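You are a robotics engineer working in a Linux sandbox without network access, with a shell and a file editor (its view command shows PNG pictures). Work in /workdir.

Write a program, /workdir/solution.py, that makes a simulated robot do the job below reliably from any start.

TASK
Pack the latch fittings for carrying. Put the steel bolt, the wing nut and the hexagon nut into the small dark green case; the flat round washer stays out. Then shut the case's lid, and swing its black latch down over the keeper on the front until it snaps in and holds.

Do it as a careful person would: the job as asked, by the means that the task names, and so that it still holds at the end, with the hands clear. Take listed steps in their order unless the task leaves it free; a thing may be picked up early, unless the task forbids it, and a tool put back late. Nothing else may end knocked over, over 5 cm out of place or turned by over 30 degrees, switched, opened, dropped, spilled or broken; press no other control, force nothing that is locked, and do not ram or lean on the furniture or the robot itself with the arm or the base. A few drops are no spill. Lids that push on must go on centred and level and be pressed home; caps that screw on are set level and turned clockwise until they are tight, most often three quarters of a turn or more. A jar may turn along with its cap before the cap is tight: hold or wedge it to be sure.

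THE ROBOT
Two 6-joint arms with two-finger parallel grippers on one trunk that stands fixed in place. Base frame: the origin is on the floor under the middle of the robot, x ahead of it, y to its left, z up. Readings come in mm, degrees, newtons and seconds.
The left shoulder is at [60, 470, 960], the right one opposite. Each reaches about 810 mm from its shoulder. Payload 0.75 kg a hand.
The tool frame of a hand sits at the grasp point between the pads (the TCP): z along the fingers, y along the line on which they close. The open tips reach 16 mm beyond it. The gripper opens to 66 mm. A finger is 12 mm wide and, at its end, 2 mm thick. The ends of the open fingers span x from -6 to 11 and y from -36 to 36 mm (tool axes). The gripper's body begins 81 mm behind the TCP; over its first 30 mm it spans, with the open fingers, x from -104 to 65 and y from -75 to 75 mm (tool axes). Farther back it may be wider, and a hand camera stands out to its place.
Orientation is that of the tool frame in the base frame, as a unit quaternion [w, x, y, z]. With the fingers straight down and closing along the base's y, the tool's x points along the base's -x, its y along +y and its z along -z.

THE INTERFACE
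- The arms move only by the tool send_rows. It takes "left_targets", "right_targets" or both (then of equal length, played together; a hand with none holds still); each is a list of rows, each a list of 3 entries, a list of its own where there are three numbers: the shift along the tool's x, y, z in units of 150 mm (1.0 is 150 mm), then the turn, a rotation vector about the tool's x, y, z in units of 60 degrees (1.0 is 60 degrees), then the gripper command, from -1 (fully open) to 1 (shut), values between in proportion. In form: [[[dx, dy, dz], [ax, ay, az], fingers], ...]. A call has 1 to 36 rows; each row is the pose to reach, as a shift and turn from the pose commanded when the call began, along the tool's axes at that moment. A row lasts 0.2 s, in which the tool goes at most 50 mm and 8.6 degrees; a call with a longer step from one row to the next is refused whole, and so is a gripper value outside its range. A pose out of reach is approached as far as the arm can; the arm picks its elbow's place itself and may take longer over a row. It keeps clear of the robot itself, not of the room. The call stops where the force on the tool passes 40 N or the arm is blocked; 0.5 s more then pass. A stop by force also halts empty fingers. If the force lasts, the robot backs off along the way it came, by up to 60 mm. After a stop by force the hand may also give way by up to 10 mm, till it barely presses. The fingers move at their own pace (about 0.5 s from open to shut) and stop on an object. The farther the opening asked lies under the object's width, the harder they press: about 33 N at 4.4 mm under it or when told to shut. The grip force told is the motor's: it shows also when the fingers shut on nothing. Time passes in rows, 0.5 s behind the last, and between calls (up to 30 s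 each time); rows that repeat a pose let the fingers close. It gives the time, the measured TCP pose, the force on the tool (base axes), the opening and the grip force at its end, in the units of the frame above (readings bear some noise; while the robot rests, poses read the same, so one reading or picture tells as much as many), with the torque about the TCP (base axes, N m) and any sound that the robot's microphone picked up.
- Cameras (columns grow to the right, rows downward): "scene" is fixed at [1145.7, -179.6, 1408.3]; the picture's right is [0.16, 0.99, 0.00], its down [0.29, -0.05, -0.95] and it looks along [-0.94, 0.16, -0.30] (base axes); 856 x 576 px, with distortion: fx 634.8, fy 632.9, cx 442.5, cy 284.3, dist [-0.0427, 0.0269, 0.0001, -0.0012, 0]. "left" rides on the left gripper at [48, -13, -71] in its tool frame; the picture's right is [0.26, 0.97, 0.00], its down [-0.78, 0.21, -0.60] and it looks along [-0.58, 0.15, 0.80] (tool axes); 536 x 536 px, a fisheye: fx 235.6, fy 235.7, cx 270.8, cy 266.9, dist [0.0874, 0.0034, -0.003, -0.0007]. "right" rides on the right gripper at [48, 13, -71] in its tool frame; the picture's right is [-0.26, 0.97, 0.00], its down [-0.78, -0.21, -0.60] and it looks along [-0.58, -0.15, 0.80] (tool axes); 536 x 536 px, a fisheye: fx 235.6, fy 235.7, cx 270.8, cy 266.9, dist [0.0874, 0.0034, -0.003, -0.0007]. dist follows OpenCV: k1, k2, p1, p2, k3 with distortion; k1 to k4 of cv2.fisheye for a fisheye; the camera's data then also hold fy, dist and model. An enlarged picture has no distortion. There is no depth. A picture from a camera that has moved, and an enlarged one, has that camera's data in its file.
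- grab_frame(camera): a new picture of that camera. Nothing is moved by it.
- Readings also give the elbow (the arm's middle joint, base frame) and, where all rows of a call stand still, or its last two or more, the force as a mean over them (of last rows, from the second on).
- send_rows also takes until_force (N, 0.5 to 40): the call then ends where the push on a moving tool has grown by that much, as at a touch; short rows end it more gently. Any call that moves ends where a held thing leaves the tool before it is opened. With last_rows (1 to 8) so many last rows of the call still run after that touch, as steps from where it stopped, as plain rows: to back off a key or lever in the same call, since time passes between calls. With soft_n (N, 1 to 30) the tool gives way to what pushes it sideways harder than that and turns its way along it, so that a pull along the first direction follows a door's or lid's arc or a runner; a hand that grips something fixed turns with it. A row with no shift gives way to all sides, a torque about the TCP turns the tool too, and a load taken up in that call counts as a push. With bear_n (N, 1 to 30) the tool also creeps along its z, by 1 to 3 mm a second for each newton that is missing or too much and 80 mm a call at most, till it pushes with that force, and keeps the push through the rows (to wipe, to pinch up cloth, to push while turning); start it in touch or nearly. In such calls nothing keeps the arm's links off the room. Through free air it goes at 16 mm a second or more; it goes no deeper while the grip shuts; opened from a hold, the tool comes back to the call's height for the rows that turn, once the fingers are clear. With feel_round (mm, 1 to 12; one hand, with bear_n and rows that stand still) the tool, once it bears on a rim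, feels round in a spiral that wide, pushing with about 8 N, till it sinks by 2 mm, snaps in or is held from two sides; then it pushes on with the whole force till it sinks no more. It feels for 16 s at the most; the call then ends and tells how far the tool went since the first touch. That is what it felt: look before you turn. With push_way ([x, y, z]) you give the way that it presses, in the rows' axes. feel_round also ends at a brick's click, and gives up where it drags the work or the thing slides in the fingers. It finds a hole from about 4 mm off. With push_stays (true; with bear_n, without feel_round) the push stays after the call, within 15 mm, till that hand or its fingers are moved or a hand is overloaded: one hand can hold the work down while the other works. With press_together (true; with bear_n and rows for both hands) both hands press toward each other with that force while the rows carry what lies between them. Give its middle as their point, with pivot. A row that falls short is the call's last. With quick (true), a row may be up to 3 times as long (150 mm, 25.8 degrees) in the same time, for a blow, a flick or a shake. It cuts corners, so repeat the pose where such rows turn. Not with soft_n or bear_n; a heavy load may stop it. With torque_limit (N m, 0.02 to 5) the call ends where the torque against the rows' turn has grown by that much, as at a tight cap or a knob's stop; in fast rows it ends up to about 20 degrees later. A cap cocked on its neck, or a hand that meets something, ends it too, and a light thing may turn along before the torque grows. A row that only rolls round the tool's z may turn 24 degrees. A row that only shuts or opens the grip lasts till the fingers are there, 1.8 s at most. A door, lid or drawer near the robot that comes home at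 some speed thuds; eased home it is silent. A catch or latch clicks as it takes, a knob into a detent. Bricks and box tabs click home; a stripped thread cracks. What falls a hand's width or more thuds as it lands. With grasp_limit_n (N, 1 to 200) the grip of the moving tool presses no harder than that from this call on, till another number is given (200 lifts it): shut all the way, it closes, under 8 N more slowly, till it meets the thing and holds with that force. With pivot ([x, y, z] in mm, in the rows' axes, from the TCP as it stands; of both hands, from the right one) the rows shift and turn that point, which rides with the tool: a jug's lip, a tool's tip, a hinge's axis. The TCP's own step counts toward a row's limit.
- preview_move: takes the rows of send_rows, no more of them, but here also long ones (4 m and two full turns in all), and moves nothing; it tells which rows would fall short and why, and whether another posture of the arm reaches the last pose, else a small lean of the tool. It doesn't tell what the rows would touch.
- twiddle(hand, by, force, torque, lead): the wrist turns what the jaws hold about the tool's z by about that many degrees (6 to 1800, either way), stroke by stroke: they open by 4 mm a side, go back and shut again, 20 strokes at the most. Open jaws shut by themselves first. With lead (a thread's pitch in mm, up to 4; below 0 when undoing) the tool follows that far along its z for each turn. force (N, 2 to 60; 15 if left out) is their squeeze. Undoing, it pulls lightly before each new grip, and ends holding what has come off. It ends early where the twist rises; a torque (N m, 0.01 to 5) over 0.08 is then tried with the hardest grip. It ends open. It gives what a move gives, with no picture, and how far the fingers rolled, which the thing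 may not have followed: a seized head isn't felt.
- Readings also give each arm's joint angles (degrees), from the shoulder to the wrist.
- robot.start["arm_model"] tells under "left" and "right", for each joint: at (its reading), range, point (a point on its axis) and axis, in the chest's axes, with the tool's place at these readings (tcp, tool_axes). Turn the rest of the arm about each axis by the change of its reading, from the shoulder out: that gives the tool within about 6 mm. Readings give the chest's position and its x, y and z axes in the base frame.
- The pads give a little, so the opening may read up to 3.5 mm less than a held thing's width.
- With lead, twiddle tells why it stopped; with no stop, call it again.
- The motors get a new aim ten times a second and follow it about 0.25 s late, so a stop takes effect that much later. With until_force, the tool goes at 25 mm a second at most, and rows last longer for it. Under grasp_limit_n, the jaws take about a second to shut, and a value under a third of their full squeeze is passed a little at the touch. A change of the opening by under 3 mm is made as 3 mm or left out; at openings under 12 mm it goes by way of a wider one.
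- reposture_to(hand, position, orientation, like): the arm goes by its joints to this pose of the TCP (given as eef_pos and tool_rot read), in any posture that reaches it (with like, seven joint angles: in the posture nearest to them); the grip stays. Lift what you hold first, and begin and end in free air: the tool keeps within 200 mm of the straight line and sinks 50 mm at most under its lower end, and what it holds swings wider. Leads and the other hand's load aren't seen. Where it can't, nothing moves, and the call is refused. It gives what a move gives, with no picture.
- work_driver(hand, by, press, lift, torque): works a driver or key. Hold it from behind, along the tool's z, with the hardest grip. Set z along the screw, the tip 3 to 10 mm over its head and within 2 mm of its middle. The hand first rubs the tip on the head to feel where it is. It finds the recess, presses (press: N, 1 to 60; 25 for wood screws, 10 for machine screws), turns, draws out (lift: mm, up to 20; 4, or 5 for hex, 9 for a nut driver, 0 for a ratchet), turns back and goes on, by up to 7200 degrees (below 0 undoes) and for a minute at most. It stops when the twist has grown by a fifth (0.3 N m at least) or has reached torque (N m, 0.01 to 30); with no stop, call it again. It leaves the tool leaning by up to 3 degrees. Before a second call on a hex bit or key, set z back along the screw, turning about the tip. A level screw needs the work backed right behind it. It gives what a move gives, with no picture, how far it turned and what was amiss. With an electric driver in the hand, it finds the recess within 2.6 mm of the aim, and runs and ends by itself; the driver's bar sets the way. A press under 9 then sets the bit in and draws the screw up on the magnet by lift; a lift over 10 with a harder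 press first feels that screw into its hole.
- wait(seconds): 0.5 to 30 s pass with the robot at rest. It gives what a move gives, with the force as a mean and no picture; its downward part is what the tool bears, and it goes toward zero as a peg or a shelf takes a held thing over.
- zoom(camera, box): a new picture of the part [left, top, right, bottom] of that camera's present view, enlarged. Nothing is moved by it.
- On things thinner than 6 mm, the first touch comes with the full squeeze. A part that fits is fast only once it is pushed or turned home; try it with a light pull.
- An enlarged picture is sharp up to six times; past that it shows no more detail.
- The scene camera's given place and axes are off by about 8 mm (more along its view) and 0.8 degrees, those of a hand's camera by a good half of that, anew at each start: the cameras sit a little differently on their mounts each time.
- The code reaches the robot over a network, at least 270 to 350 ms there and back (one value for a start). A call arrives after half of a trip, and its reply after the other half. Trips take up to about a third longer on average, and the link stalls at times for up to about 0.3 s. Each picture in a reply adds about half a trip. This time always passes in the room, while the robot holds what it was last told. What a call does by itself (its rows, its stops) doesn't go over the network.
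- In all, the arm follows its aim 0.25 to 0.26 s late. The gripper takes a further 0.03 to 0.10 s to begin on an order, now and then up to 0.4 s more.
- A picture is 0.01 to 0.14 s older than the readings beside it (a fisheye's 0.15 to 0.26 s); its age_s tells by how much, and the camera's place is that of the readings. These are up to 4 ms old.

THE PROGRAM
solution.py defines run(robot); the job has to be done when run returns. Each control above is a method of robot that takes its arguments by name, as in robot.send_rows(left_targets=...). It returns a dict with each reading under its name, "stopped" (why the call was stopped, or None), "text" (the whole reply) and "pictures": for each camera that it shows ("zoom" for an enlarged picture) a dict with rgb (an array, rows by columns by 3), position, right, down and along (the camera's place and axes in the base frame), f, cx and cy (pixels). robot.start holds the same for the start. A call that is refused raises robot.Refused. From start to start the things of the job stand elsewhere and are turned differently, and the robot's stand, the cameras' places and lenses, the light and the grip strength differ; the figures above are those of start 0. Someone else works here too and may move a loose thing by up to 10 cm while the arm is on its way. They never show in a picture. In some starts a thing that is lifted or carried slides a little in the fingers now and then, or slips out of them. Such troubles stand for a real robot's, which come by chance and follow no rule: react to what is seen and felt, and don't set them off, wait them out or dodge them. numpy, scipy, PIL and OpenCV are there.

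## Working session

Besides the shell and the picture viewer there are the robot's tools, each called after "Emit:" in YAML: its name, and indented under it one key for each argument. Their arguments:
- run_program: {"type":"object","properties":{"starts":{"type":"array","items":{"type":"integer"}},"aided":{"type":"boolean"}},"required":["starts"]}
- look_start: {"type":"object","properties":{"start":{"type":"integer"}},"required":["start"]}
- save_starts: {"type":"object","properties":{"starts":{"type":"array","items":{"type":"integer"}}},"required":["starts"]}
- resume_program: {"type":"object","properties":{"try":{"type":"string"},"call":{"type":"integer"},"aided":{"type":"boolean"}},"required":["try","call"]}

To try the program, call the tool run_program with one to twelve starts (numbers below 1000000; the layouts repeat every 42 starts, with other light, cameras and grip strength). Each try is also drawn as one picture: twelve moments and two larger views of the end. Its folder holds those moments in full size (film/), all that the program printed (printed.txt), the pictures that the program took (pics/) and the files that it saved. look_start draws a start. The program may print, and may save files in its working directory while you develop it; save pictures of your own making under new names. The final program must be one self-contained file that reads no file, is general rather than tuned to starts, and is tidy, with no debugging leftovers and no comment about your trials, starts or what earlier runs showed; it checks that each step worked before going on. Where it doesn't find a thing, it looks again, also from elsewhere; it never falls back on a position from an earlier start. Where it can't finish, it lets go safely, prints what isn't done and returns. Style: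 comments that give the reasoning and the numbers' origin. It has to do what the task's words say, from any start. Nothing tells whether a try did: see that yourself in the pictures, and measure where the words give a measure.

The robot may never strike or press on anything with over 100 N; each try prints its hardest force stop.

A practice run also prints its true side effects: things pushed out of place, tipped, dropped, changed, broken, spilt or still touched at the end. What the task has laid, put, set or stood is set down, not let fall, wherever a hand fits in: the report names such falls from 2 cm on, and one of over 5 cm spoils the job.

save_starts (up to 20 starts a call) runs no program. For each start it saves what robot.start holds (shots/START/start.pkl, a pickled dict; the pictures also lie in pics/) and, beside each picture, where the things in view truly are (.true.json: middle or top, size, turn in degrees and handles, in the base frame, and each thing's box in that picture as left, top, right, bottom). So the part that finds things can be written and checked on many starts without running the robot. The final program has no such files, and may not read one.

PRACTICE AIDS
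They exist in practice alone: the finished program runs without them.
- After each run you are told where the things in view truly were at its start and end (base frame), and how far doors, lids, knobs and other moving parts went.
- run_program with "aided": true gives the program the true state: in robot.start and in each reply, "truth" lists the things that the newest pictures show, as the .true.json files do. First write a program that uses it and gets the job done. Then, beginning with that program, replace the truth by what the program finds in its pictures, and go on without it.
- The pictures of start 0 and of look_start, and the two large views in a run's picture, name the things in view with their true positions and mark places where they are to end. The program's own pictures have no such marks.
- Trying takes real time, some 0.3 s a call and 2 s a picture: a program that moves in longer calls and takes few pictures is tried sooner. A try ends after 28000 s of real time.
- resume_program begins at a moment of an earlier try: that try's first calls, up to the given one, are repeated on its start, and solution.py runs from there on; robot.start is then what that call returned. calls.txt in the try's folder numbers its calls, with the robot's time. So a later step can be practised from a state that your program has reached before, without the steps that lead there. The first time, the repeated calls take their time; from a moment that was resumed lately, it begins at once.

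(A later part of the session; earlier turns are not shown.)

```bash
cd /workdir && cat src/d_robot.py src/c_y_close.py
```

```text
# ---------------------------------------------------------------------------
# The robot: what is believed about its errors, and how its arms are moved
# ---------------------------------------------------------------------------

class Belief:
    """A Kalman filter for the case's place and for the error in each arm's readings.

    An arm's error is taken as fixed offsets of its joints plus a remainder at the tool, which drifts
    as the arm moves. State: the case (x, y, yaw), then per arm 6 offsets and 6 for the remainder.
    """
    FIRST = {"left": 3, "right": 15}

    def __init__(self):
        arm = [0.7, 1.2, 1.2, 2, 2, 3] + [4, 4, 4, 0.6, 0.6, 0.6]      # gives the stated 2 to 6 degrees
        self.mean = np.r_[450.0, 0, 0, np.zeros(24)]
        self.covariance = np.diag(np.r_[300, 300, 30, arm, arm] ** 2.0)

    @property
    def case(self):
        return Pose.on_board(self.mean[:3])

    def selector(self, hand, reading):
        """The map from the state to this reading's error (6) and the case's place (3)."""
        first, H = self.FIRST[hand], np.zeros((9, len(self.mean)))
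        H[:6, first:first + 6] = joint_jacobian(hand, inverse(hand, reading)[0])
        H[:6, first + 6:first + 12] = np.eye(6)
        H[6:, :3] = np.eye(3)
        return H

    def error(self, hand, reading):
        return self.selector(hand, reading)[:6] @ self.mean

    def loosen_arm(self, hand, share):
        # Between looks 250 mm apart the remainder changes by about 3 mm and half a degree: that is a share of 1.
        index = self.FIRST[hand] + 6 + np.arange(6)
        self.covariance[index, index] += share * np.array([3, 3, 3, 0.5, 0.5, 0.5]) ** 2

    def loosen_case(self, shift, yaw):
        self.covariance[[0, 1, 2], [0, 1, 2]] += np.array([shift, shift, yaw], float) ** 2

    def absorb(self, H, mean, covariance):
        """Takes over a fit that began from this belief's prior for H @ state."""
        prior = H @ self.covariance @ H.T
        gain = self.covariance @ H.T @ np.linalg.inv(prior)
        self.mean = self.mean + gain @ (mean - H @ self.mean)
        self.covariance = self.covariance - gain @ (prior - covariance) @ gain.T
        self.covariance = (self.covariance + self.covariance.T) / 2


class Link:
    """The connection to the robot; it keeps the newest readings and the sounds heard so far."""

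    def __init__(self, robot):
        self.robot, self.readings, self.sounds = robot, robot.start, []

    def send(self, commands, **options):
        """One call that plays commanded poses, given by arm. Tells why it ended early, or None."""
        rows = {arm.hand + "_targets": [arm.row(pose) for pose in poses] for arm, poses in commands.items()}
        self.readings = self.robot.send_rows(**rows, **options)
        if self.readings.get("heard"):
            self.sounds.append(str(self.readings["heard"]))
        why = self.readings["stopped"] or ("out of reach" if "out of reach" in self.readings["text"] else None)
        for arm, poses in commands.items():     # after a stop the robot holds about where it has got to
            arm.command, arm.command_known = (arm.reading, False) if why else (poses[-1], arm.command_known)
        return why


def dead_band(q):
    """The least and most by which the joints' commands can lead them (degrees) before they slip.
    Measured in free air; the shoulder's band is widest, and grows with the weight that it holds out."""
    out = 306 * np.sin(np.radians(q[1] + 11.3)) + 300 * np.sin(np.radians(q[1] + q[2]))
    return (np.array([-0.15, -0.2 - 0.0038 * out, -0.3, -0.15, -0.45, -0.1]),
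            np.array([0.15, 1.05 - 0.0025 * out, 0.4, 0.15, 0.1, 0.1]))


class Arm:
    """One arm. Poses given to it are true poses; it allows for the believed error of its readings
    and for the friction in its soft joints. Moves return why they ended early, or None."""
    JOINT_ENDS = np.array([[-170, -100, 27, -172, -100, -173], [170, 68, 175, 172, 125, 173]])
    STIFFNESS = np.array([2.8, 2.8, 4, 1.5, 2, 1])      # N m for each degree by which a command leads its joint

    def __init__(self, link, belief, hand):
        self.link, self.belief, self.hand = link, belief, hand
        self.side = 1 if hand == "left" else -1
        self.command = self.home = self.last_look = self.reading
        self.command_known, self.lead = True, np.zeros(6)       # lead: of the joints' commands over the joints
        self.lens = Picture(link.robot.start["pictures"][hand])
        self.mount = self.reading.inverse() @ self.lens.told
        self.opening, self.load = FULL_GAP, np.zeros((0, 3))      # load: the points of a held part, in the tool's frame

    @property
    def reading(self):
        w, x, y, z = self.link.readings[self.hand + "_tool_rot"]
        return Pose(self.link.readings[self.hand + "_eef_pos"], Rotation.from_quat([x, y, z, w]).as_matrix())

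    @property
    def pose(self):
        return self.reading.nudged(self.belief.error(self.hand, self.reading))

    @property
    def gap(self):
        return self.link.readings[self.hand + "_finger_gap"]

    @property
    def dropped(self):
        """Whether the part that the hand should hold has slipped out. Empty fingers read 0; a wing nut
        that has turned in them and hangs by a wing still reads about 2 mm."""
        return len(self.load) > 0 and self.gap < 0.7

    def angles(self, pose):
        return inverse(self.hand, pose)[0]

    def aim(self, pose):
        """The reading at which the tool truly has this pose."""
        aim = pose
        for _ in range(2):
            aim = pose.nudged(-self.belief.error(self.hand, aim))
        return aim

    def row(self, command):
        step = self.command.inverse() @ command
        return [(step.p / 150).tolist(), (turn_between(np.eye(3), step.R) / 60).tolist(), 1 - 2 * self.opening / FULL_GAP]

    def play(self, commands, **options):
        """Sends commanded poses as rows, split to stay within 50 mm and 8.6 degrees a row and 36 rows a call."""
        queue = []
        for start, end in zip([self.command] + commands, commands):
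            twist = start.twist_to(end)
            parts = int(max(np.linalg.norm(twist[:3]) / 47, np.linalg.norm(twist[3:]) / 8)) + 1
            queue += [start.nudged(twist * (i + 1) / parts) for i in range(parts)]
        while queue:
            # A rotation vector folds over at half a turn, so a call ends before that.
            near = [np.linalg.norm(turn_between(self.command.R, pose.R)) < 150 for pose in queue[:36]]
            count = near.index(False) if False in near else len(near)
            if why := self.link.send({self: queue[:count]}, **options):
                return why
            queue = queue[count:]
        return None

    def follow(self, aims, rest=0, **options):
        """Leads the readings through these poses: where a joint turns back, its command is taken
        briskly across the dead band. A lead found beyond the band is kept for a short way."""
        last = self.angles(self.reading)
        lead = self.angles(self.command) - last
        excess = lead - np.clip(lead, *dead_band(last))
        commands = []
        for q in map(self.angles, aims):
            excess *= np.exp(-np.abs(q - last) / 10)
            low, high = dead_band(q)
            lead = np.clip(lead + 8 * (q - last), low + np.minimum(excess, 0), high + np.maximum(excess, 0))
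            commands.append(forward(self.hand, np.clip(q + lead, *self.JOINT_ENDS))[0])
            last = q
        self.lead = lead
        return self.play(commands + commands[-1:] * rest, **options)

    def glide(self, pose, speed=60, rest=1, **options):
        """A straight move with a soft start and end; `speed` is its mean in mm/s."""
        start = self.reading
        twist = start.twist_to(self.aim(pose))
        count = int(np.ceil(max(np.linalg.norm(twist[:3]) / (0.2 * speed), np.linalg.norm(twist[3:]) / 4, 1)))
        return self.follow([start.nudged(share * twist) for share in eased(count)], rest, **options)

    def settle(self, pose, tolerance=2.0):
        """Takes up what the joints have trailed."""
        for _ in range(3):
            if np.linalg.norm(self.pose.out(TIP) - pose.out(TIP)) < tolerance or self.glide(pose):
                break

    def travel(self, goal, room, stride=42):
        """A move through free air round what stands on the board."""
        for _ in range(3):      # with the arm stretched, friction alone can read as a force that stops it
            points = np.concatenate([hand_points(self.gap), hand_points(self.opening), self.load])
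            stations = route(self.hand, self.pose, goal, points, room)
            why = self.follow(joint_path(self.hand, [self.reading] + [self.aim(pose) for pose in stations[1:]], stride), 1)
            if not why or self.dropped:
                break
        if not why and not self.command_known:      # after a free move the joints trail by what the model says
            self.command, self.command_known = forward(self.hand, self.angles(self.reading) + self.lead)[0], True
        return why

    def pressing(self, shifts, forces):
        """Commands that carry the tool by these shifts while its joints, as springs, press with these forces."""
        start, commands = self.reading, []
        last = self.angles(start)
        lead = np.clip(self.angles(self.command) - last, *dead_band(last))
        for shift, force in zip(shifts, forces):
            q = self.angles(start.shifted(shift))
            lead = np.clip(lead + 8 * (q - last), *dead_band(q))
            torques = np.degrees(joint_jacobian(self.hand, q)[:3]).T @ force / 1000
            commands.append(forward(self.hand, q + lead + torques / self.STIFFNESS)[0])
            last = q
        return commands

    def set_opening(self, opening, **options):
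        self.opening, self.load = float(np.clip(opening, 0, FULL_GAP)), np.zeros((0, 3))
        for _ in range(2):      # a stop by force halts the fingers too
            if not self.play([self.command] * 3, **options):
                break

    def sight(self, picture):
        moved = np.linalg.norm(self.last_look.twist_to(self.reading) * [1, 1, 1, 3, 3, 3])
        self.belief.loosen_arm(self.hand, min(1.0, 0.02 + moved / 250))
        self.last_look = self.reading
        H = self.belief.selector(self.hand, self.reading)[:6]
        return Sight(picture, self.reading, self.mount, self.gap, H @ self.belief.mean, H @ self.belief.covariance @ H.T)

    def look(self):
        return self.sight(Picture(self.link.robot.grab_frame(camera=self.hand)["pictures"][self.hand]))

    def zoom(self, point, radius):
        """An enlarged picture of what lies within `radius` mm of a point."""
        seen = (self.pose @ self.mount).into(point)
        half = int(np.clip(radius * self.lens.focal[0] / np.linalg.norm(seen), 45, 200))    # 45 px is the sixfold limit
        left, top = np.clip(self.lens.pixels(seen) - half, 0, self.lens.size - 2 * half).astype(int).tolist()
        reply = self.link.robot.zoom(camera=self.hand, box=[left, top, left + 2 * half, top + 2 * half])
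        return self.sight(Picture(reply["pictures"]["zoom"]))


class LidSweep:
    """How a hand shuts the lid. The open latch stands out from the lid like a handle: the fingers come
    from the side, lie above and under it and ride with it, so that the lid can't fall."""
    OPENING = 42.0

    def __init__(self, hand, case):
        self.hand, self.side, self.case = hand, np.sign(SHOULDER[hand][1]), case
        self.points = hand_points(self.OPENING)
        self.rooms = {lid: Room(case, lid, None) for lid in (LID_OPEN, 70, 35, -4)}
        square = np.array([20.0, 10, -15, 15])
        self.cost = self.arrange(cheapest(self.arrange, [(10, 70), (0, 35), (-35, 0), (0, 38)], [square], tries=100))
        self.possible = self.free > 5 and self.slack > 3

    def pose(self, lid, back=0.0):
        """The tool's pose in the case's frame at an angle of the lid, `back` mm withdrawn."""
        toward_hinge, toward_top = (np.interp(lid, [0, LID_OPEN], pair) for pair in self.values.reshape(2, 2))
        R = turn([0, 0, self.side * toward_hinge]) @ turn([-self.side * (90 + toward_top), 0, 0]) @ DOWN
        return lid_frame(lid) @ at_tip([-93, 0, 84] + (6 - back) * R[:, 2], R)

    def arrange(self, values):
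        self.values = values
        way = [(LID_OPEN, 60), *((lid, 0) for lid in np.linspace(LID_OPEN, -4, 12)), (0, 30), (0, 60)]
        self.free = min(freedom(self.hand, self.case @ self.pose(lid, back)) for lid, back in way)
        self.slack = min(room.slack(self.case @ self.pose(lid), self.points) for lid, room in self.rooms.items())
        return burden(self.free, self.slack, 14) + 0.5 * np.sum((values / [70, 35, 45, 35]) ** 2)


class LatchPush:
    """How a hand's shut fingertips swing the latch down and press on it from the front."""

    def __init__(self, hand, case):
        self.hand, self.side, self.case, self.room = hand, np.sign(SHOULDER[hand][1]), case, Room(case, 0, None)
        self.points = hand_points(0)
        self.cost = self.arrange(cheapest(self.arrange, [(-60, 60), (45, 75), (-30, 30)], tries=100))
        self.possible = self.free > 5 and self.slack > 0

    def pose(self, latch, off=0.0):
        """The pose in the case's frame, `off` mm before the latch's face. The tips begin well up the
        latch, where they can't miss it, and end near its lower edge, where they have the most leverage.
        They keep 6 mm beyond its middle, since they creep toward their own side while they press."""
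        frame = latch_frame(0, latch)
        lead = ((FINGERTIP - TIP) @ self.R.T @ frame.R[:, 0]).max()
        return at_tip(frame.out([-71 - lead - off, -6 * self.side, np.interp(latch, [0, LATCH_OPEN], [48, 57])]), self.R)

    def arrange(self, values):
        azimuth, tilt, roll = values
        self.R = pointing(azimuth, tilt, roll)
        poses = [self.case @ self.pose(latch, off) for latch, off in ((LATCH_OPEN, 25), (0, 0), (0, -35), (0, 45))]
        self.free = min(freedom(self.hand, pose) for pose in poses)
        self.slack = self.room.slack(poses[1], self.points)
        return burden(self.free, self.slack, 8) + (azimuth / 50) ** 2 + ((tilt - 62) / 25) ** 2 + (roll / 60) ** 2


class Backing:
    """How a hand backs the case, which is too light to stay put while its latch is pressed in. The hand
    comes from the side, wide open for the sake of reach, and lays its farther fingertip behind the back
    wall, under the hinge and in line with the latch."""

    def __init__(self, hand, case):
        self.hand, self.side, self.case, self.room = hand, np.sign(SHOULDER[hand][1]), case, Room(case, 0, 0)
        self.points = hand_points(FULL_GAP)
        self.cost = self.arrange(cheapest(self.arrange, [(-10, 45), (45, 92), (30, 110), (0, 30), (45, 64)], tries=200))
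        self.possible = self.free > 5 and self.slack > 2

    def pose(self, off, back=0.0):
        """The pose in the case's frame, `off` mm behind the wall and `back` mm withdrawn."""
        return self.touch.shifted([off, 0, 0] - back * self.touch.R[:, 2] * [0, 1, 1])

    def arrange(self, values):
        hook, tilt, roll, aside, height = values
        R = pointing(-self.side * (90 + hook), tilt, -self.side * roll)
        finger = np.sign(R[0, 1]) * FULL_GAP / 2
        lead = ((FINGERTIP - TIP) @ R[0]).max()
        self.touch = at_tip([64 + lead, self.side * aside, height] - finger * R[:, 1], R)
        self.free = min(freedom(self.hand, self.case @ self.pose(off, back)) for off, back in ((6, -10), (10, 60)))
        self.slack = self.room.slack(self.case @ self.pose(8), self.points)
        return burden(self.free, self.slack, 7) + (aside / 18) ** 2 + ((height - 52) / 14) ** 2
```

```bash
cd /workdir && cat src/f_close.py src/g_main.py src/c_x_plan.py
```

```text
class Closer(Packer):
    """Shuts the case and latches it."""

    @property
    def latched(self):
        return self.lid == 0 and any("click" in sound for sound in self.link.sounds)

    def shut_lid(self):
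        for _ in range(5):
            sweep = min((LidSweep(hand, self.case) for hand in SHOULDER), key=lambda sweep: sweep.cost)
            note("sweep", sweep.hand, round(sweep.cost, 1), round(sweep.free), round(sweep.slack), sweep.values)
            if sweep.possible:
                self.sweep_lid(sweep)
            if self.lid == 0:
                return
        raise Unfinished("the lid would not shut")

    def sweep_lid(self, sweep):
        arm = self.use(sweep.hand)
        arm.opening = FULL_GAP
        if not self.approach(arm, sweep.pose(LID_OPEN, 70)):
            return
        before = self.case @ sweep.pose(LID_OPEN, 70)
        arm.glide(self.case @ sweep.pose(LID_OPEN))
        if not self.case_stays(arm):
            arm.glide(before)
            return
        arm.settle(self.case @ sweep.pose(LID_OPEN), 3)
        arm.set_opening(sweep.OPENING)
        # The lid hangs on the lower finger and lands some 7 degrees early; it is eased home at 2 degrees a second.
        for angles in (np.r_[LID_OPEN - 2:21:-3, 20:13:-1.5], np.r_[13:1:-0.4, 1:-2.5:-1]):
            arm.follow([arm.aim(self.case @ sweep.pose(lid)) for lid in angles])
        arm.glide(self.case @ sweep.pose(-2, 80), 50)
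        self.check_case(arm, lids=(0, LID_OPEN))       # by its weight the lid rests at one end or the other

    def latch_lid(self):
        self.link.sounds.clear()
        for _ in range(5):
            plans = [(Backing(hand, self.case), LatchPush(other, self.case))
                     for hand, other in (("left", "right"), ("right", "left"))]
            backing, push = min(plans, key=lambda plan: plan[0].cost + plan[1].cost)
            note("latch", backing.hand, [(round(p.cost, 1), round(p.free), round(p.slack)) for p in (backing, push)])
            if backing.possible and push.possible:
                self.snap(backing, push)
            if self.latched:
                return
        raise Unfinished("the latch did not click")

    def snap(self, backing, push):
        """One hand backs the case while the other swings the latch down and presses it in."""
        backer, pusher = self.use(backing.hand), self.arms[push.hand]
        backer.opening, pusher.opening = FULL_GAP, 0
        if not self.approach(backer, backing.pose(12, 110)):
            return
        backer.glide(self.case @ backing.pose(12))
        backer.settle(self.case @ backing.pose(5), 3)
        self.use(backing.hand, push.hand)
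        if self.approach(pusher, push.pose(LATCH_OPEN, 15).shifted([-50, 0, 15])):
            pusher.glide(self.case @ push.pose(LATCH_OPEN, 8))
            if self.case_stays(pusher):
                # The latch swings freely until its hook meets the keeper, at 6 degrees.
                pusher.settle(self.case @ push.pose(LATCH_OPEN, 4), 3)
                pusher.follow([pusher.aim(self.case @ push.pose(latch)) for latch in np.arange(LATCH_OPEN, 7, -4)], rest=1)
                self.latch = 0
                self.squeeze(pusher, backer)
            pusher.glide(pusher.pose.shifted(self.case.R @ [-45, 0, 10]))
        backer.glide(backer.pose.shifted(12 * self.case.R[:, 0]))
        backer.glide(backer.pose.shifted(self.case.R @ [0, 80 * backer.side, 40]))
        self.use()

    def squeeze(self, pusher, backer):
        """Presses from both sides, ever harder, until the latch clicks. A catch takes up to 25 N, and of
        the force asked for some three quarters arrive. Once friction holds the tips, they also pull the
        latch down, and at last slide to its very edge. Both hands creep toward the pusher's side
        meanwhile, which keeps the joints' friction in a known direction and its reading low."""
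        inward, aside, rows = self.case.R[:, 0], self.case.R[:, 1] * pusher.side, np.arange(44)
        forces, pulls = np.interp(rows, [3, 31], [0, 36]), np.interp(rows, [12, 31, 43], [0, 7, 18])
        shifts = np.outer(0.4 * (rows + 1), aside)
        ramps = {pusher: pusher.pressing(shifts, np.outer(forces + 2, inward) - np.outer(pulls, UP)),
                 backer: backer.pressing(shifts, np.outer(0.9 * forces, -inward - 0.2 * UP))}
        span = (backer.pose.p - pusher.pose.p) @ inward
        for done in range(0, len(forces), 4):
            closed_in = span - (backer.pose.p - pusher.pose.p) @ inward
            if self.latched or closed_in > 24:      # hands that close in so far haven't the latch between them
                break
            why = self.link.send({arm: ramp[done:done + 4] for arm, ramp in ramps.items()})
            note("  squeeze", round(forces[done + 3]), *[(self.case.into(a.pose.out(TIP)).round(), np.round(self.link.readings[a.hand + "_ft_force"])) for a in ramps], REC.state())
            if why:
                return
        # Both let up together, or the one left pressing would shove the case away.
        slack = {arm: arm.command.twist_to(arm.pressing([np.zeros(3)], [np.zeros(3)])[0]) for arm in ramps}
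        self.link.send({arm: [arm.command.nudged(share * twist) for share in eased(6)] for arm, twist in slack.items()})
        note("  released", *[(self.case.into(a.pose.out(TIP)).round(), np.round(self.link.readings[a.hand + "_ft_force"])) for a in ramps], REC.state())


def run(robot):
    job = Closer(robot)
    steps = [("finding the things", job.survey), ("packing the fittings", job.pack_all),
             ("shutting the lid", job.shut_lid), ("snapping the latch in", job.latch_lid)]
    try:
        while steps:
            steps[0][1]()
            del steps[0]
    except Exception as trouble:        # whatever the cause, the hands must still get clear
        print(f"Stopped: {trouble}. Not done: {', '.join(name for name, _ in steps)}.")
    try:
        job.use()       # a step that ends early has laid down what it held; the hands go back to their rest
    except robot.Refused as trouble:
        print(f"The hands could not go back to their rest: {trouble}")


# ---------------------------------------------------------------------------
# Choosing poses. The arms work near their full stretch, so each pose is a compromise between
# reach, room and what suits the step. A cost under 1 is comfortable.
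# ---------------------------------------------------------------------------

def cheapest(cost, ranges, guesses=(), tries=250):
    """The values within the ranges at which the cost is least: scattered tries, then downhill from the best."""
    low, high = np.array(ranges, float).T
    random = np.random.default_rng(0)
    tried = [(cost(values), values) for values in [*guesses, *random.uniform(low, high, (tries, len(low)))]]
    # Each round keeps the better half and scatters round each of them less widely.
    for kept, spread in ((8, 0.1), (4, 0.06), (2, 0.03), (1, 0.015)):
        tried = sorted(tried, key=lambda entry: entry[0])[:kept]
        for i in list(range(kept)) * (56 * len(low) // kept):
            step = random.normal(0, spread, len(low)) * (random.random(len(low)) < 0.6) * (high - low)
            values = np.clip(tried[i][1] + step, low, high)
            if (price := cost(values)) < tried[i][0]:
                tried[i] = (price, values)
    return tried[0][1]


def strain(margin, wanted):
    """0 where a margin is as wide as wanted, 1 where nothing is left of it."""
    return max(0.0, 1 - margin / wanted) ** 2


def burden(free, slack, room_wanted=12):
    """The cost of working with so much freedom and slack. Under 40 of freedom the joints' friction
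    reads as a large force, and what is believed about places may be some 6 mm off."""
    return 4 * strain(free, 40) + 6 * strain(slack, room_wanted)


FINGERTIP = box(*FINGER[0, 1:3], -FINGER[0, 4], FINGER[0, 4], TIP[2], TIP[2])


def fingertips(gap):
    return FINGERTIP + np.sign(FINGERTIP) * [0, gap / 2, 0]


class Grasp:
    """How a hand takes a part from the board: `pose` has the shut fingertips on the board, `before`
    is 55 mm back along the fingers, and `held` is the part's frame in the tool's once it is gripped."""
    RANGES = [(-190, 190), (-50, 50), (-22, 22)]

    def __init__(self, hand, part, room):
        self.hand, self.part, self.room = hand, part, room
        self.opening = part.shape.width + 20
        self.points = hand_points(self.opening)

    def choose(self, earlier=None):
        """With an earlier grasp, the hand keeps its orientation unless another is clearly better."""
        def cost(values):
            price = self.arrange(values)
            return price + np.linalg.norm(turn_between(earlier.pose.R, self.pose.R)) / 30 if earlier else price

        self.values = cheapest(cost, self.RANGES, [earlier.values] if earlier else [])
        self.cost = self.arrange(self.values)
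        self.possible = self.free > 8 and self.slack > 2
        return self

    def arrange(self, values):
        yaw, pitch, slope = values      # of the fingers' plane, about the closing line, and of that line
        shape, (x, y, lying) = self.part.shape, self.part.place
        R = turn([0, 0, yaw]) @ turn([slope, 0, 0]) @ turn([0, pitch, 0]) @ DOWN
        pad = R @ (TIP - [0, 0, shape.middle[2]])
        lowest = (fingertips(shape.width) @ R.T)[:, 2].min()
        self.pose = Pose([x - pad[0], y - pad[1], BOARD_Z - lowest], R)
        self.before = self.pose.shifted(-55 * R[:, 2])
        skew = wrap(yaw - lying, min(shape.period, 180))        # the pads turn the part square to them
        self.held = self.pose.inverse() @ Pose.on_board([x, y, lying + skew])
        self.free = min(freedom(self.hand, self.pose), freedom(self.hand, self.before) + 10)
        self.slack = min(self.room.slack(pose, self.points) for pose in (self.pose, self.before))
        # On a slope the upper pad must still meet the part's side.
        rise = shape.width * np.sin(np.radians(abs(slope))) / shape.middle[2]
        return burden(self.free, self.slack) + 0.6 * (pitch / 45) ** 2 + 2 * rise ** 2 + (skew / 25) ** 2


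def stretch_cost(hand, case):
    """About what Placing costs a hand, which depends on little but the case's distance from its shoulder."""
    return (max(0.0, np.linalg.norm((case.p - SHOULDER[hand])[:2]) - 545) / 38) ** 2


class Placing:
    """How a held part is set down in the case: `pose` and `entry`, over the rim, are in the case's
    frame, and so are the parts in `packed`. With `more_to_come` it leaves the middle free."""

    def __init__(self, grasp, room, packed, more_to_come):
        self.hand, self.room, self.grasp, self.packed, self.more_to_come = grasp.hand, room, grasp, packed, more_to_come
        self.load = grasp.held.out(grasp.part.shape.points)
        self.opening = grasp.part.shape.width + 9
        self.points = np.concatenate([hand_points(self.opening), self.load])
        self.low_points = np.r_[self.load, fingertips(self.opening)]
        ranges = [(-25, 30), (-40, 40), (-30, 30), (-30, 30), (-190, 190), (3, 35)]
        upright = [np.array([4.0, 0, 0, 0, yaw, 8]) for yaw in (0, 90, -90, 180)]
        self.cost = self.arrange(cheapest(self.arrange, ranges, upright, tries=400))
        self.possible = self.free > 8 and self.slack > 1 and self.fall < 38

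    def arrange(self, values):
        x, y, lean_x, lean_y, yaw, over_floor = values      # x, y: of the fingers' roots, where room is scarcest
        R = turn([lean_x, lean_y, 0]) @ turn([0, 0, yaw]) @ DOWN
        self.pose = Pose([*((x, y) + 50 * R[:2, 2]), FLOOR_Z + over_floor - (self.low_points @ R[2]).min()], R)
        way_out = UP - R[:, 2]      # halfway between straight up and back along the fingers
        self.entry = self.pose.shifted(way_out / way_out[2] * (RIM_Z + 20 - FLOOR_Z - over_floor))
        shape, released = self.grasp.part.shape, self.pose @ self.grasp.held
        middle = released.out(shape.middle)
        self.rest, self.fall = Part(shape, [*middle[:2], yaw_of(released.R)]), middle[2] - shape.middle[2] - FLOOR_Z
        pose, entry = self.room.case @ self.pose, self.room.case @ self.entry
        self.free = min(freedom(self.hand, pose), 2 * freedom(self.hand, entry) + 4)
        self.slack = min(self.room.slack(pose.shifted(share * (entry.p - pose.p)), self.points) for share in (0, 0.7))
        # Brushing what is already packed does no harm, but the part should come to lie beside it.
        self.apart = min((part.distance(self.pose.out(self.low_points)).min() for part in self.packed), default=99)
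        crowding = strain(self.apart + 6, 10) + 0.5 * self.more_to_come * strain(self.rest.distance(np.zeros(2)) + 8, 22)
        return burden(self.free, self.slack, 7) + crowding + 0.8 * (self.fall / 15) ** 3 + self.fall / 60


WALL_OPENING = 32.0


def wall_grip(hand):
    """The pose, in the case's frame, in which a hand pinches the side wall on its own side."""
    return at_tip([-12, 73 * np.sign(SHOULDER[hand][1]), RIM_Z - 14], pointing(0, 28))


class Slide:
    """A place to slide the open case to, so that a hand can both take a part and set it down inside."""

    def __init__(self, grasp, place, parts, least_x):
        self.start, self.parts, self.grasp = place, parts, grasp
        self.others = [part.block for part in parts if part is not grasp.part]
        values = cheapest(self.arrange, [(min(least_x - place[0], 0), 15), (-150, 150), (-18, 18)] + Grasp.RANGES,
                          [np.r_[0, 0, 0, grasp.values]], tries=500)
        self.cost = self.arrange(values)

    def arrange(self, values):
        self.place = self.start + values[:3]
        case = Pose.on_board(self.place)
        grasp = Grasp(self.grasp.hand, self.grasp.part, Room(case, LID_OPEN, LATCH_OPEN, self.others))
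        return (grasp.arrange(values[3:]) + slide_cost(self.start, self.place, self.parts)[0]
                + stretch_cost(grasp.hand, case) + 0.15 * sum(stretch_cost(hand, case) for hand in SHOULDER))


def slide_cost(start, end, parts):
    """What it costs to slide the case between two places past these parts, and the hand that does it."""
    cases = [Pose.on_board(start + share * (end - start)) for share in np.linspace(0, 1, 5)]
    clear = min((block_distance(case.into(part.frame.out(part.shape.points)), (-53, 62, -72, 72, -50, 100), 10).min()
                 for case in cases[1:] for part in parts), default=99)
    free, hand = max((min(freedom(hand, case @ wall_grip(hand)) for case in cases[::4]), hand) for hand in SHOULDER)
    return burden(free, clear, 18) + np.linalg.norm((end - start) * [1, 1, 2]) / 110, hand


def overview(hand, swing=0.0):
    """A pose that shows the hand's half of the board and is too high to meet anything on it."""
    tip = [320, 260 * np.sign(SHOULDER[hand][1]), 1200]
    return at_tip(tip, pointing(bearing(hand, tip) + swing, 24))


class Viewpoint:
    """A pose from which a hand's camera has some points in clear view, just beside its fingers."""

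    def __init__(self, hand, mount, targets, room):
        self.hand, self.mount, self.targets, self.room = hand, mount, np.array(targets, float), room
        self.points = hand_points(FULL_GAP)
        self.cost = self.arrange(cheapest(self.arrange, [(-120, 120), (0, 65), (-90, 90), (170, 420)]))
        self.possible = self.free > 5 and self.slack > 15

    def arrange(self, values):
        swing, tilt, roll, distance = values
        middle = self.targets.mean(0)
        R = pointing(bearing(self.hand, middle) + swing, tilt, roll)
        eye = middle - distance * R[:, 2]
        self.pose = Pose(eye - R @ self.mount.p, R)
        rays = self.targets + np.linspace(0.08, 1, 24)[:, None, None] * (eye - self.targets)
        in_view = np.mean([strain(room, 8) for room in self.room.distance(rays).min(0)])
        self.free, self.slack = freedom(self.hand, self.pose), self.room.slack(self.pose, self.points)
        return burden(self.free + 15, self.slack, 40) + 2 * in_view + (distance / 400) ** 2 + (tilt / 90) ** 2
```

```bash
cd /workdir && cat src/b_vision.py src/c_room.py; cat dev/devlog.py dev/full.py dev/snap.py dev/inject.py
```

```text
# ---------------------------------------------------------------------------
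# Pictures, and fitting a model's edges to them
# ---------------------------------------------------------------------------

class Picture:
    """A hand camera's picture (fisheye, or an enlarged part without distortion), in the camera's frame."""

    def __init__(self, data):
        self.rgb = np.asarray(data["rgb"], np.float32)
        self.focal = np.array([data["f"], data.get("fy", data["f"])], float)
        self.centre = np.array([data["cx"], data["cy"]], float)
        self.bend = np.array(data["dist"], float) if data.get("model") == "fisheye" else None
        axes = np.array([data["right"], data["down"], data["along"]], float).T
        self.told = Pose(data["position"], Rotation.from_matrix(axes).as_matrix())
        self.size = np.array(self.rgb.shape[1::-1])

    def _stretch(self, angle):
        return 1 + sum(k * angle ** (2 * i + 2) for i, k in enumerate(self.bend))

    def pixels(self, points):
        if self.bend is None:
            return self.centre + self.focal * points[..., :2] / np.maximum(points[..., 2:], 1e-3)
        side = np.maximum(np.linalg.norm(points[..., :2], axis=-1, keepdims=True), 1e-9)
        angle = np.minimum(np.arctan2(side, points[..., 2:]), 1.6)
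        return self.centre + self.focal * points[..., :2] / side * angle * self._stretch(angle)

    def rays(self, pixels):
        xy = (np.asarray(pixels, float) - self.centre) / self.focal
        if self.bend is None:
            return unit(np.concatenate([xy, np.ones_like(xy[..., :1])], -1))
        angle = radius = np.maximum(np.linalg.norm(xy, axis=-1, keepdims=True), 1e-9)
        for _ in range(8):
            angle = radius / self._stretch(angle)
        return np.concatenate([xy / radius * np.sin(angle), np.cos(angle)], -1)

    def shows(self, pixels, border=4):
        inside = np.all((pixels > border) & (pixels < self.size - 1 - border), axis=-1)
        if self.bend is not None:       # the fisheye's round image ends 1.21 focal lengths from its middle
            inside &= np.linalg.norm(pixels - self.centre, axis=-1) < 1.21 * self.focal[0] - border
        return inside


def sample(image, pixels):
    pixels = np.asarray(pixels, np.float32)
    if pixels.size == 0:
        return np.zeros(pixels.shape[:-1] + image.shape[2:], image.dtype)
    rows = pixels.reshape(-1, pixels.shape[-2], 2)
    values = cv2.remap(image, rows, None, cv2.INTER_LINEAR, borderMode=cv2.BORDER_REPLICATE)
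    return values.reshape(pixels.shape[:-1] + image.shape[2:])


def blurred(image, sigma):
    return cv2.GaussianBlur(image, (0, 0), sigma)


def drawn(picture, view, edges):
    """Pixels of edge points and their outward directions; `view` takes the model into the camera's frame."""
    at = picture.pixels(view.out(edges[:, 0]))
    along = unit(picture.pixels(view.out(edges[:, 0] + 0.1 * edges[:, 1])) - at)
    normal = along[:, ::-1] * [1, -1]
    outward = picture.pixels(view.out(edges[:, 0] + 0.1 * edges[:, 2])) - at
    return at, normal * np.sign(np.sum(normal * outward, 1))[:, None]


class Fit:
    """Fits parameters so that a model's edges lie on a picture's edges, within a Gaussian prior.

    view_of(params) is the model's frame as the camera sees it, edges_of(params) gives its visible
    edges, and strength(pixels, normals) tells how much a place looks like such an edge (over 1: it
    does). The search across each edge narrows through `reaches` (pixels). Neighbouring edge points
    err together, so all of them count as no more than `worth` measurements.
    """

    def __init__(self, picture, view_of, edges_of, strength, prior, covariance, start, reaches, worth=40):
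        self.params = np.array(start, float)
        self.covariance, self.found, self.seen, self.surprise = covariance, 0, 0, np.inf
        weight = np.linalg.inv(covariance)
        for reach in reaches:
            edges = edges_of(self.params)
            if len(edges) < 10:
                self.found = 0
                return
            at, normal = drawn(picture, view_of(self.params), edges)
            steps = np.linspace(-reach, reach, 8 * int(np.ceil(min(reach, 6))) + 1)
            score = strength(at[:, None] + steps[:, None] * normal[:, None], normal[:, None])
            best = (score * (1 - 0.4 * (steps / reach) ** 2)).argmax(1)
            miss = steps[best]
            visible = picture.shows(at)
            usable = visible & (score.max(1) > 1) & (np.abs(miss) < reach)
            slope = np.stack([np.sum((picture.pixels(view_of(self.params + d).out(edges[:, 0])) - at) * normal, 1)
                              for d in 0.01 * np.eye(len(prior))], 1) / 0.01
            trust = min(1.0, worth / max(usable.sum(), 1)) / (0.25 * reach) ** 2
            change = np.zeros(len(prior))
            for _ in range(4):
                w = trust * usable / (1 + ((miss - slope @ change) / (0.4 * reach)) ** 2) ** 2
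                self.covariance = np.linalg.inv(weight + slope.T @ (slope * w[:, None]))
                change = self.covariance @ (slope.T @ (w * miss) + weight @ (prior - self.params))
            self.params += change
            on_edge = usable & (np.abs(miss - slope @ change) < 0.5 * reach)
            self.found, self.seen = int(on_edge.sum()), int(visible.sum())
        self.surprise = float((self.params - prior) @ weight @ (self.params - prior))

    @property
    def share(self):
        return self.found / max(self.seen, 1)


def grid(*axes):
    return np.stack(np.meshgrid(*axes, indexing="ij"), -1).reshape(-1, len(axes))


def fit_mount(picture, mount, gap):
    """The camera's true seat on the hand, from the outline of the dark fingertips before something pale."""
    gray = blurred(picture.rgb.mean(2), 0.7)
    tips = finger_solids(gap, FINGER[:2])

    def edges_of(params):
        edges = outline(tips, mount.p + params[:3], 1.0)
        return edges[edges[:, 0, 2] > -20]      # not the cut end of the model

    def strength(at, normal):
        return (sample(gray, at + normal) - sample(gray, at - normal)) / 15

    shifts = grid(*[np.arange(-14, 14.1, step) for step in (1, 1, 2)])
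    edges = edges_of(np.zeros(6))[::3]
    inside, outside = (sample(np.log(gray + 15), picture.pixels(mount.into(edges[:, 0] + d * edges[:, 2] - shifts[:, None])))
                       for d in (-1.2, 1.2))
    start = np.r_[shifts[np.clip(outside - inside, -0.5, 0.5).sum(1).argmax()], 0, 0, 0]
    spread = np.array([4, 4, 4, 0.3, 0.3, 0.3])     # the mounting tolerance that the robot's data sheet gives
    return Fit(picture, lambda params: mount.nudged(params).inverse(), edges_of, strength,
               np.zeros(6), np.diag(spread ** 2), start, (6, 4, 3, 2, 2))


class Sight:
    """A picture with the hand's reading and what is believed about that reading's error."""

    def __init__(self, picture, reading, mount, gap, error, covariance):
        self.picture, self.reading, self.mount, self.gap = picture, reading, mount, gap
        self.error, self.covariance = error, covariance
        self.fingers = finger_solids(gap, FINGER + [0, -1.5, 1.5, -1.5, 1.5]) + [Solid(box(-30, 30, -80, 80, -110, -64))]

    def camera(self, error=None):
        return self.reading.nudged(self.error if error is None else error) @ self.mount

    def view(self, params):
        """params: the reading's error (6), then a thing's place on the board (3)."""
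        return self.camera(params[:6]).inverse() @ Pose.on_board(params[6:9])

    def past_fingers(self, points):
        """Which points (camera frame) the hand itself doesn't hide."""
        return first_entry(self.fingers, self.mount.p, self.mount.out(points)) > 1

    def board_points(self, pixels, height=0.0):
        camera = self.camera()
        rays = self.picture.rays(pixels) @ camera.R.T
        return camera.p + rays * (camera.p[2] - BOARD_Z - height) / np.maximum(-rays[..., 2:], 0.02)

    def pixels(self, points):
        return self.picture.pixels(self.camera().into(points))

    def per_mm(self, point):
        """Pixels to a millimetre at a point of an enlarged picture, which is stretched off the camera's axis."""
        seen = self.camera().into(point)
        return self.picture.focal[0] * np.linalg.norm(seen) ** 0.5 / max(seen[2], 0.3 * np.linalg.norm(seen)) ** 1.5

    def board_colour(self):
        """The colour that the white board has in this picture; where it is hidden, that of the pale room."""
        at = self.pixels(grid(np.arange(280, 660, 12), np.arange(-330, 330, 12), [BOARD_Z]))
        colours, everywhere = sample(self.picture.rgb, at[self.picture.shows(at)]), self.picture.rgb[::8, ::8].reshape(-1, 3)
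        colours = colours[colours.sum(1) > 0.55 * np.percentile(everywhere.sum(1), 95)]
        colours = colours if len(colours) > 20 else everywhere
        level = colours.sum(1)
        return np.median(colours[level >= np.percentile(level, 60)], 0)

    def greenness(self, least=1.17):
        """1 on the case's blue-green, 0 on greys and wood, whatever the camera's colour cast. Green is to
        red as 1.4 to 1 on the case, but as little as 1.1 where it is seen aslant and mirrors the room."""
        white = self.board_colour()
        r, g, b = np.moveaxis(blurred(self.picture.rgb, 0.9) * white.mean() / white + 4, 2, 0)
        return np.clip((np.minimum(g, 1.15 * b) / r - least) / 0.2, 0, 1).astype(np.float32)


def case_starts(sight, green, solids, around, yaws, reach):
    """The likeliest places of the case near a guess: green inside its outline and none outside."""
    soft = blurred(green, 2.5)
    shifts = grid(*[np.arange(-reach, reach + 1, 6)] * 2, [0])
    found = []
    for yaw in yaws:
        frame = Pose.on_board([*around, yaw])
        edges = outline(solids, frame.into(sight.camera().p), 10)
        inside, outside = (sight.pixels(frame.out(edges[:, 0] + d * edges[:, 2]) + shifts[:, None]) for d in (-7, 7))
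        score = ((sample(soft, inside) - sample(soft, outside)) * sight.picture.shows(inside)).sum(1)
        found.append((score.max(), [*(around + shifts[score.argmax(), :2]), yaw]))
    return [place for _, place in sorted(found, reverse=True)[:2]]


def fit_case(sight, lid, prior, covariance, search):
    """The best fit of the case's outline, near the prior or (with search) at any green patch."""
    picture, solids = sight.picture, case_solids(lid)
    green, faint, tone = sight.greenness(), sight.greenness(1.07), np.sqrt(blurred(picture.rgb, 0.6))

    def edges_of(params):
        view = sight.view(params)
        edges = outline(solids, view.inverse().p, 3.0)
        return edges[sight.past_fingers(view.out(edges[:, 0]))]

    def strength(at, normal):
        ends_here = np.clip(sample(faint, at - 3 * normal) - sample(faint, at + 2.5 * normal), 0, 0.6)
        return 5 * ends_here * np.linalg.norm(sample(tone, at + 0.75 * normal) - sample(tone, at - 0.75 * normal), axis=-1)

    if search:
        joined = cv2.morphologyEx((green > 0.6).astype(np.uint8), cv2.MORPH_OPEN, np.ones((5, 5)))
        _, _, stats, middles = cv2.connectedComponentsWithStats(cv2.dilate(joined, np.ones((9, 9))))
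        patches = [i for i in 1 + np.argsort(-stats[1:, cv2.CC_STAT_AREA])[:3] if stats[i, cv2.CC_STAT_AREA] > 800]
        starts = [place for i in patches for place in case_starts(
            sight, green, solids, sight.board_points(middles[i], RIM_Z)[:2] - [30, 0], np.arange(-40, 41, 8), 130)]
    else:
        starts = [prior[6:]] + case_starts(sight, green, solids, prior[6:8], [prior[8]], 24)
    fits = [Fit(picture, sight.view, edges_of, strength, prior, covariance, np.r_[prior[:6], start],
                (14, 10, 8, 6, 4, 3, 2, 2)) for start in starts]
    return max(fits, key=lambda fit: fit.found, default=None)


# ---------------------------------------------------------------------------
# Keeping clear: the hand as points, the things on the board as blocks
# ---------------------------------------------------------------------------

def skin(corners, step):
    """Points over the faces of a solid with eight corners, ordered as box() gives them."""
    corners = np.reshape(corners, (2, 2, 2, 3))
    lengths = [np.linalg.norm(np.diff(corners, axis=k), axis=-1).max() for k in range(3)]
    at = grid(*[np.linspace(0, 1, int(np.ceil(length / step)) + 1) for length in lengths])
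    at = at[np.any((at == 0) | (at == 1), 1)]
    return np.einsum("ni,nj,nk,ijkd->nd", *[np.c_[1 - at[:, k], at[:, k]] for k in range(3)], corners)


# The gripper behind its fingers (tool frame), measured on pictures and checked against the data sheet.
HAND_BODY = np.concatenate([skin(box(*sides), 12) for sides in (
    (-25, 25, -76, 76, -100, -65), (-35, 35, -76, 76, -108, -100),      # the fingers' rail and its plate
    (35, 66, -25, 25, -92, -68), (-104, -35, -23, 23, -135, -85),       # the two cameras
    (-35, 25, -28, 28, -225, -108))])                                   # the wrist
FINGER_SKIN = np.concatenate([skin([(x, y, z) for z, x0, x1, y0, y1 in pair for x in (x0, x1) for y in (y0, y1)], step)
                              for pair, step in zip(zip(FINGER, FINGER[1:]), (4, 7, 10))])


def hand_points(gap):
    finger = FINGER_SKIN + [0, gap / 2, 0]
    return np.concatenate([finger, finger * [1, -1, 1], HAND_BODY])


CAVITY = (-47, 56, -66, 66, -100, 500)      # inside the walls; the height over the floor is planned apart
BENCH_TOOLS = (-150, 400, 430, 900, -200, 110)      # from the case's place: the tall things left of the board


class Room:
    """What stands on the board: the case with its lid and latch, and other blocks as (frame, sides)."""

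    def __init__(self, case, lid, latch, blocks=()):
        self.case = case
        self.blocks = [(case @ lid_frame(lid), (-56, 66, -75, 75, RIM_Z, LID_TOP_Z), 8)]
        if latch is not None:
            self.blocks.append((case @ latch_frame(lid, latch), (-71, -57, -16, 16, 43, 90), 0))
        self.blocks += [(frame, sides, 0) for frame, sides in blocks]

    def distance(self, points):
        local = self.case.into(points)
        tray = np.maximum(block_distance(local, (-57, 65, -77.6, 77.6, -50, RIM_Z + 7), 7), local[..., 2] - RIM_Z)
        nearest = [np.maximum(tray, -block_distance(local, CAVITY, 8)),
                   block_distance(local, (-65, -50, -63, 63, 64, RIM_Z)),       # the keeper
                   block_distance(local, (65, 73, -64, 64, 72, 80))]            # the hinge
        return np.min(nearest + [block_distance(frame.into(points), *block) for frame, *block in self.blocks], axis=0)

    def slack(self, pose, points):
        """The least room round these tool points. The farther from the fingertips, the less surely
        their place is known (about 3 degrees), and only the tips may come down to the board."""
        placed, back = pose.out(points), np.sqrt((points - TIP) ** 2 @ np.ones(3))
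        over_board = np.where(points[:, 2] < -20, placed[:, 2] - BOARD_Z, np.inf)
        return float((np.minimum(self.distance(placed), over_board) - 0.05 * back).min())


DOWN = np.diag([-1.0, 1.0, -1.0])


def pointing(azimuth, tilt, roll=0.0):
    """A tool orientation: fingers leaning out of straight down by `tilt`, toward `azimuth`."""
    return turn([0, 0, azimuth]) @ turn([0, -tilt, 0]) @ DOWN @ turn([0, 0, roll])


def at_tip(point, R):
    """The tool's pose with the middle of its fingertips at this point."""
    return Pose(np.asarray(point, float) - R @ TIP, R)


def bearing(hand, point):
    x, y = np.asarray(point[:2]) - SHOULDER[hand][:2]
    return np.degrees(np.arctan2(y, x))


def freedom(hand, pose):
    """How well the arm reaches a pose: the least margin (mm or degrees) to its stretched length,
    to the ends of its joints and to the straight wrist, where the forearm would have to spin."""
    q, spare = inverse(hand, pose)
    return min(spare, q[1] + 80, 165 - q[2], 160 - abs(q[3]), 2 * (q[4] - 8), 133 - q[4], 175 - abs(q[5]))


def eased(count):
    return (1 - np.cos(np.linspace(0, np.pi, count + 1)[1:])) / 2


def joint_path(hand, stations, stride):
    """Poses along straight lines in joint space, which keep the wrist off its ends, with steps of at
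    most `stride` mm and 7 degrees (a row may have 50 mm and 8.6 degrees)."""
    path = []
    angles = [inverse(hand, pose)[0] for pose in stations]
    for start, end in zip(angles, angles[1:]):
        count = 2
        while True:
            leg = [forward(hand, start + share * (end - start))[0] for share in np.r_[0, eased(count)]]
            steps = np.array([a.twist_to(b) for a, b in zip(leg, leg[1:])])
            excess = max(np.linalg.norm(steps[:, :3], axis=1).max() / stride, np.linalg.norm(steps[:, 3:], axis=1).max() / 7)
            if excess <= 1:
                break
            count = int(count * excess) + 1
        path += leg[1:]
    return path


def drawn_back(hand, pose, rise):
    """A pose higher up, pulled toward the shoulder as far as the reach demands."""
    inward = -turn([0, 0, bearing(hand, pose.p)])[:, 0]
    for back in range(0, 300, 15):
        raised = pose.shifted(rise * UP + back * inward)
        if inverse(hand, raised)[1] > 10:
            break
    return raised


def route(hand, start, goal, points, room):
    """Stations from start to goal: the plainest way that keeps clear, else the clearest one."""
    ends = [(pose.p, room.slack(pose, points) - 3) for pose in (start, goal)]

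    def spare(pose):        # 25 mm of room is wanted, but less near an end that hasn't as much
        return room.slack(pose, points) - min(25, *(slack + 0.2 * np.linalg.norm(pose.p - p) for p, slack in ends))

    leaves, arrives = ([[], [pose.shifted(-70 * pose.R[:, 2])]] + [[drawn_back(hand, pose, rise)] for rise in (50, 110, 190)]
                       + [[pose.shifted(-90 * pose.R[:, 2]), drawn_back(hand, pose.shifted(-90 * pose.R[:, 2]), 130)]]
                       for pose in (start, goal))
    ways = [[start, *leave, *arrive[::-1], goal] for leave in leaves for arrive in arrives
            if all(freedom(hand, pose) > 0 for pose in leave + arrive)]
    ways.sort(key=lambda way: sum(np.linalg.norm(a.p - b.p) + 30 for a, b in zip(way, way[1:])))
    best = (-np.inf, ways[0])
    for way in ways:
        least = min(map(spare, joint_path(hand, way, 25)))
        if least >= 0:
            return way
        best = max(best, (least, way), key=lambda entry: entry[0])
    return best[1]


import pickle, time, traceback, base64, zlib
np.set_printoptions(linewidth=200, suppress=True, precision=1, legacy='1.25')
LOG=open('notes.txt','w'); REC=None; JOB=None; SNAPS={}
def note(*a):
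    print(f"[{len(REC.log)-1} p{REC.pics}]",*a,file=LOG,flush=True)
def snapshot(j):
    P=lambda p:(p.p.tolist(),p.R.tolist()); T=lambda d:{n:(SHAPES.index(p.shape),p.place.tolist()) for n,p in d.items()}
    return dict(mean=j.belief.mean.tolist(),cov=j.belief.covariance.tolist(),lid=j.lid,latch=j.latch,at_work=sorted(j.at_work),loose=T(j.loose),packed=T(j.packed),slid=j.slid.tolist(),
        fix=[(P(f),s) for f,s in j.fixtures],sounds=list(j.link.sounds),
        arms={h:dict(command=P(a.command),home=P(a.home),last_look=P(a.last_look),mount=P(a.mount),opening=a.opening,command_known=a.command_known,load=a.load.tolist()) for h,a in j.arms.items()})
def restore(robot,S,cls):
    start=dict(robot.start); start['pictures']={h:robot.grab_frame(camera=h)['pictures'][h] for h in SHOULDER}; robot.start=start
    j=cls(robot); j.belief.mean=np.array(S['mean']); j.belief.covariance=np.array(S['cov']); j.lid,j.latch,j.at_work,j.slid=S['lid'],S['latch'],set(S['at_work']),np.array(S['slid'])
    j.loose,j.packed=({n:Part(SHAPES[i],p) for n,(i,p) in S[k].items()} for k in ('loose','packed')); j.fixtures=[(Pose(*f),s) for f,s in S['fix']]; j.link.sounds=S['sounds']
    for h,A in S['arms'].items():
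        for k,v in A.items(): setattr(j.arms[h],k,Pose(*v) if k in('command','home','last_look','mount') else np.array(v).reshape(-1,3) if k=='load' else v)
    return j
class Rec:
    """dev only: records calls"""
    def __init__(s, robot):
        global REC; REC=s
        s.r=robot; s.start=robot.start; s.Refused=robot.Refused; s.log=[('start',{},{k:v for k,v in robot.start.items() if k!='pictures'})]; s.known={t['name']:t for t in robot.start.get('truth',[])}; s.pics=0
    def __getattr__(s, name):
        def call(**kw):
            if JOB: SNAPS[len(s.log)-1]=snapshot(JOB)
            o=getattr(s.r,name)(**kw); s.log.append((name,kw,{k:v for k,v in o.items() if k!='pictures'})); s.pics+=len(o.get('pictures') or {})
            for t in o.get('truth') or []:
                k=s.known.get(t['name'])
                if k and t['name'] in ('small case','bolt','nut','wing nut','washer') and name!='send_rows' and (np.linalg.norm(np.subtract(t['centre'],k['centre']))>2.5): note('   TRUE',t['name'],k['centre'],'->',t['centre'],t['yaw'],t['tilt'])
                if name!='send_rows' or not k: s.known[t['name']]=t
            if name=='send_rows':
                e=extra(o)
                if e or o['stopped']: note('   REPLY',o['stopped'],e)
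            return o
        return call
    def state(s):
        T={t['name']:t for t in s.log[-1][2].get('truth') or []}
        c=T.get('small case')
        return f"{c and c['centre']} {c and c['yaw']} t{c and c['tilt']} lid {T.get('small case lid',{}).get('now')} latch {T.get('small case latch',{}).get('now')}" if T else ''
    def save(s):
        pickle.dump(s.log,open('log.pkl','wb')); pickle.dump(SNAPS,open('snaps.pkl','wb')); pickle.dump(FITS,open('fits.pkl','wb'))
def extra(o):
    known=('clock','left_','right_','chest','left joints','right joints','stopped','stops so far')
    return [l[:150] for l in o['text'].split('\n') if l and not l.startswith(known)]
_fit_case=fit_case; FITS=[]
def fit_case(sight,lid,prior,cov,search):
    f=_fit_case(sight,lid,prior,cov,search)
    FITS.append(dict(pic=REC.pics,rgb=sight.picture.rgb.astype(np.uint8),lens={k:v for k,v in vars(sight.picture).items() if k not in('rgb','told')},reading=(sight.reading.p,sight.reading.R),mount=(sight.mount.p,sight.mount.R),gap=sight.gap,error=sight.error,lid=lid,prior=prior,cov=cov,search=search,truth=dict(REC.known),res=f and (f.found,f.seen,f.params)))
    return f
def experiment(body,snap=None):
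    def run(robot):
        global JOB
        robot=Rec(robot); t=time.time()
        JOB=restore(robot,pickle.loads(zlib.decompress(base64.b64decode(snap))),Closer) if snap else Closer(robot)
        try: body(JOB,robot)
        except Exception: note(traceback.format_exc()); print('EXC')
        SNAPS[len(robot.log)-1]=snapshot(JOB)
        print(list(JOB.packed),JOB.link.sounds,len(robot.log),robot.pics,round(time.time()-t)); robot.save()
    return run
_run=run
def body(job,robot):
    try:
        for step in (job.survey,job.pack_all,job.shut_lid,job.latch_lid): step()
    except Unfinished as e: note('UNFINISHED',e); print('UNFINISHED',e)
    job.use()
run=experiment(body)
import pickle,sys,zlib,base64
S=pickle.load(open(f'/workdir/runs/{sys.argv[1]}/snaps.pkl','rb'))[int(sys.argv[2])]
open('/workdir/dev/_snap.py','w').write("\nSNAP='"+base64.b64encode(zlib.compress(pickle.dumps(S))).decode()+"'\n")

# dev only: rehearses the recovery paths by letting go of each part once on its way, and cutting the first squeeze short
_send=Link.send; HIT=set(); RNG=np.random.default_rng()
def send(self,commands,**o):
    for arm,poses in commands.items():
        key=len(arm.load)
        if key and len(poses)>=12 and key not in HIT and len(HIT)<2:
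            HIT.add(key); k=int(len(poses)*RNG.uniform(0.3,1.0))
            _send(self,{arm:poses[:k]+[poses[k-1]]*2})
            arm.opening=30; _send(self,{arm:[arm.command]*3}); arm.opening=0; _send(self,{arm:[arm.command]*4})
            note('INJECT drop',k,len(poses),arm.pose.p)
            arm.command,arm.command_known=arm.reading,False
            return 'the held thing left the tool'
    return _send(self,commands,**o)
Link.send=send
_squeeze=Closer.squeeze; N=[0]
def squeeze(self,pusher,backer):
    N[0]+=1
    if N[0]==1:
        real=Closer.latched; cnt=[0]
        def fake(s):
            cnt[0]+=1; return cnt[0]>2
        Closer.latched=property(fake); _squeeze(self,pusher,backer); Closer.latched=real; note('INJECT short squeeze')
    else: _squeeze(self,pusher,backer)
Closer.squeeze=squeeze
```

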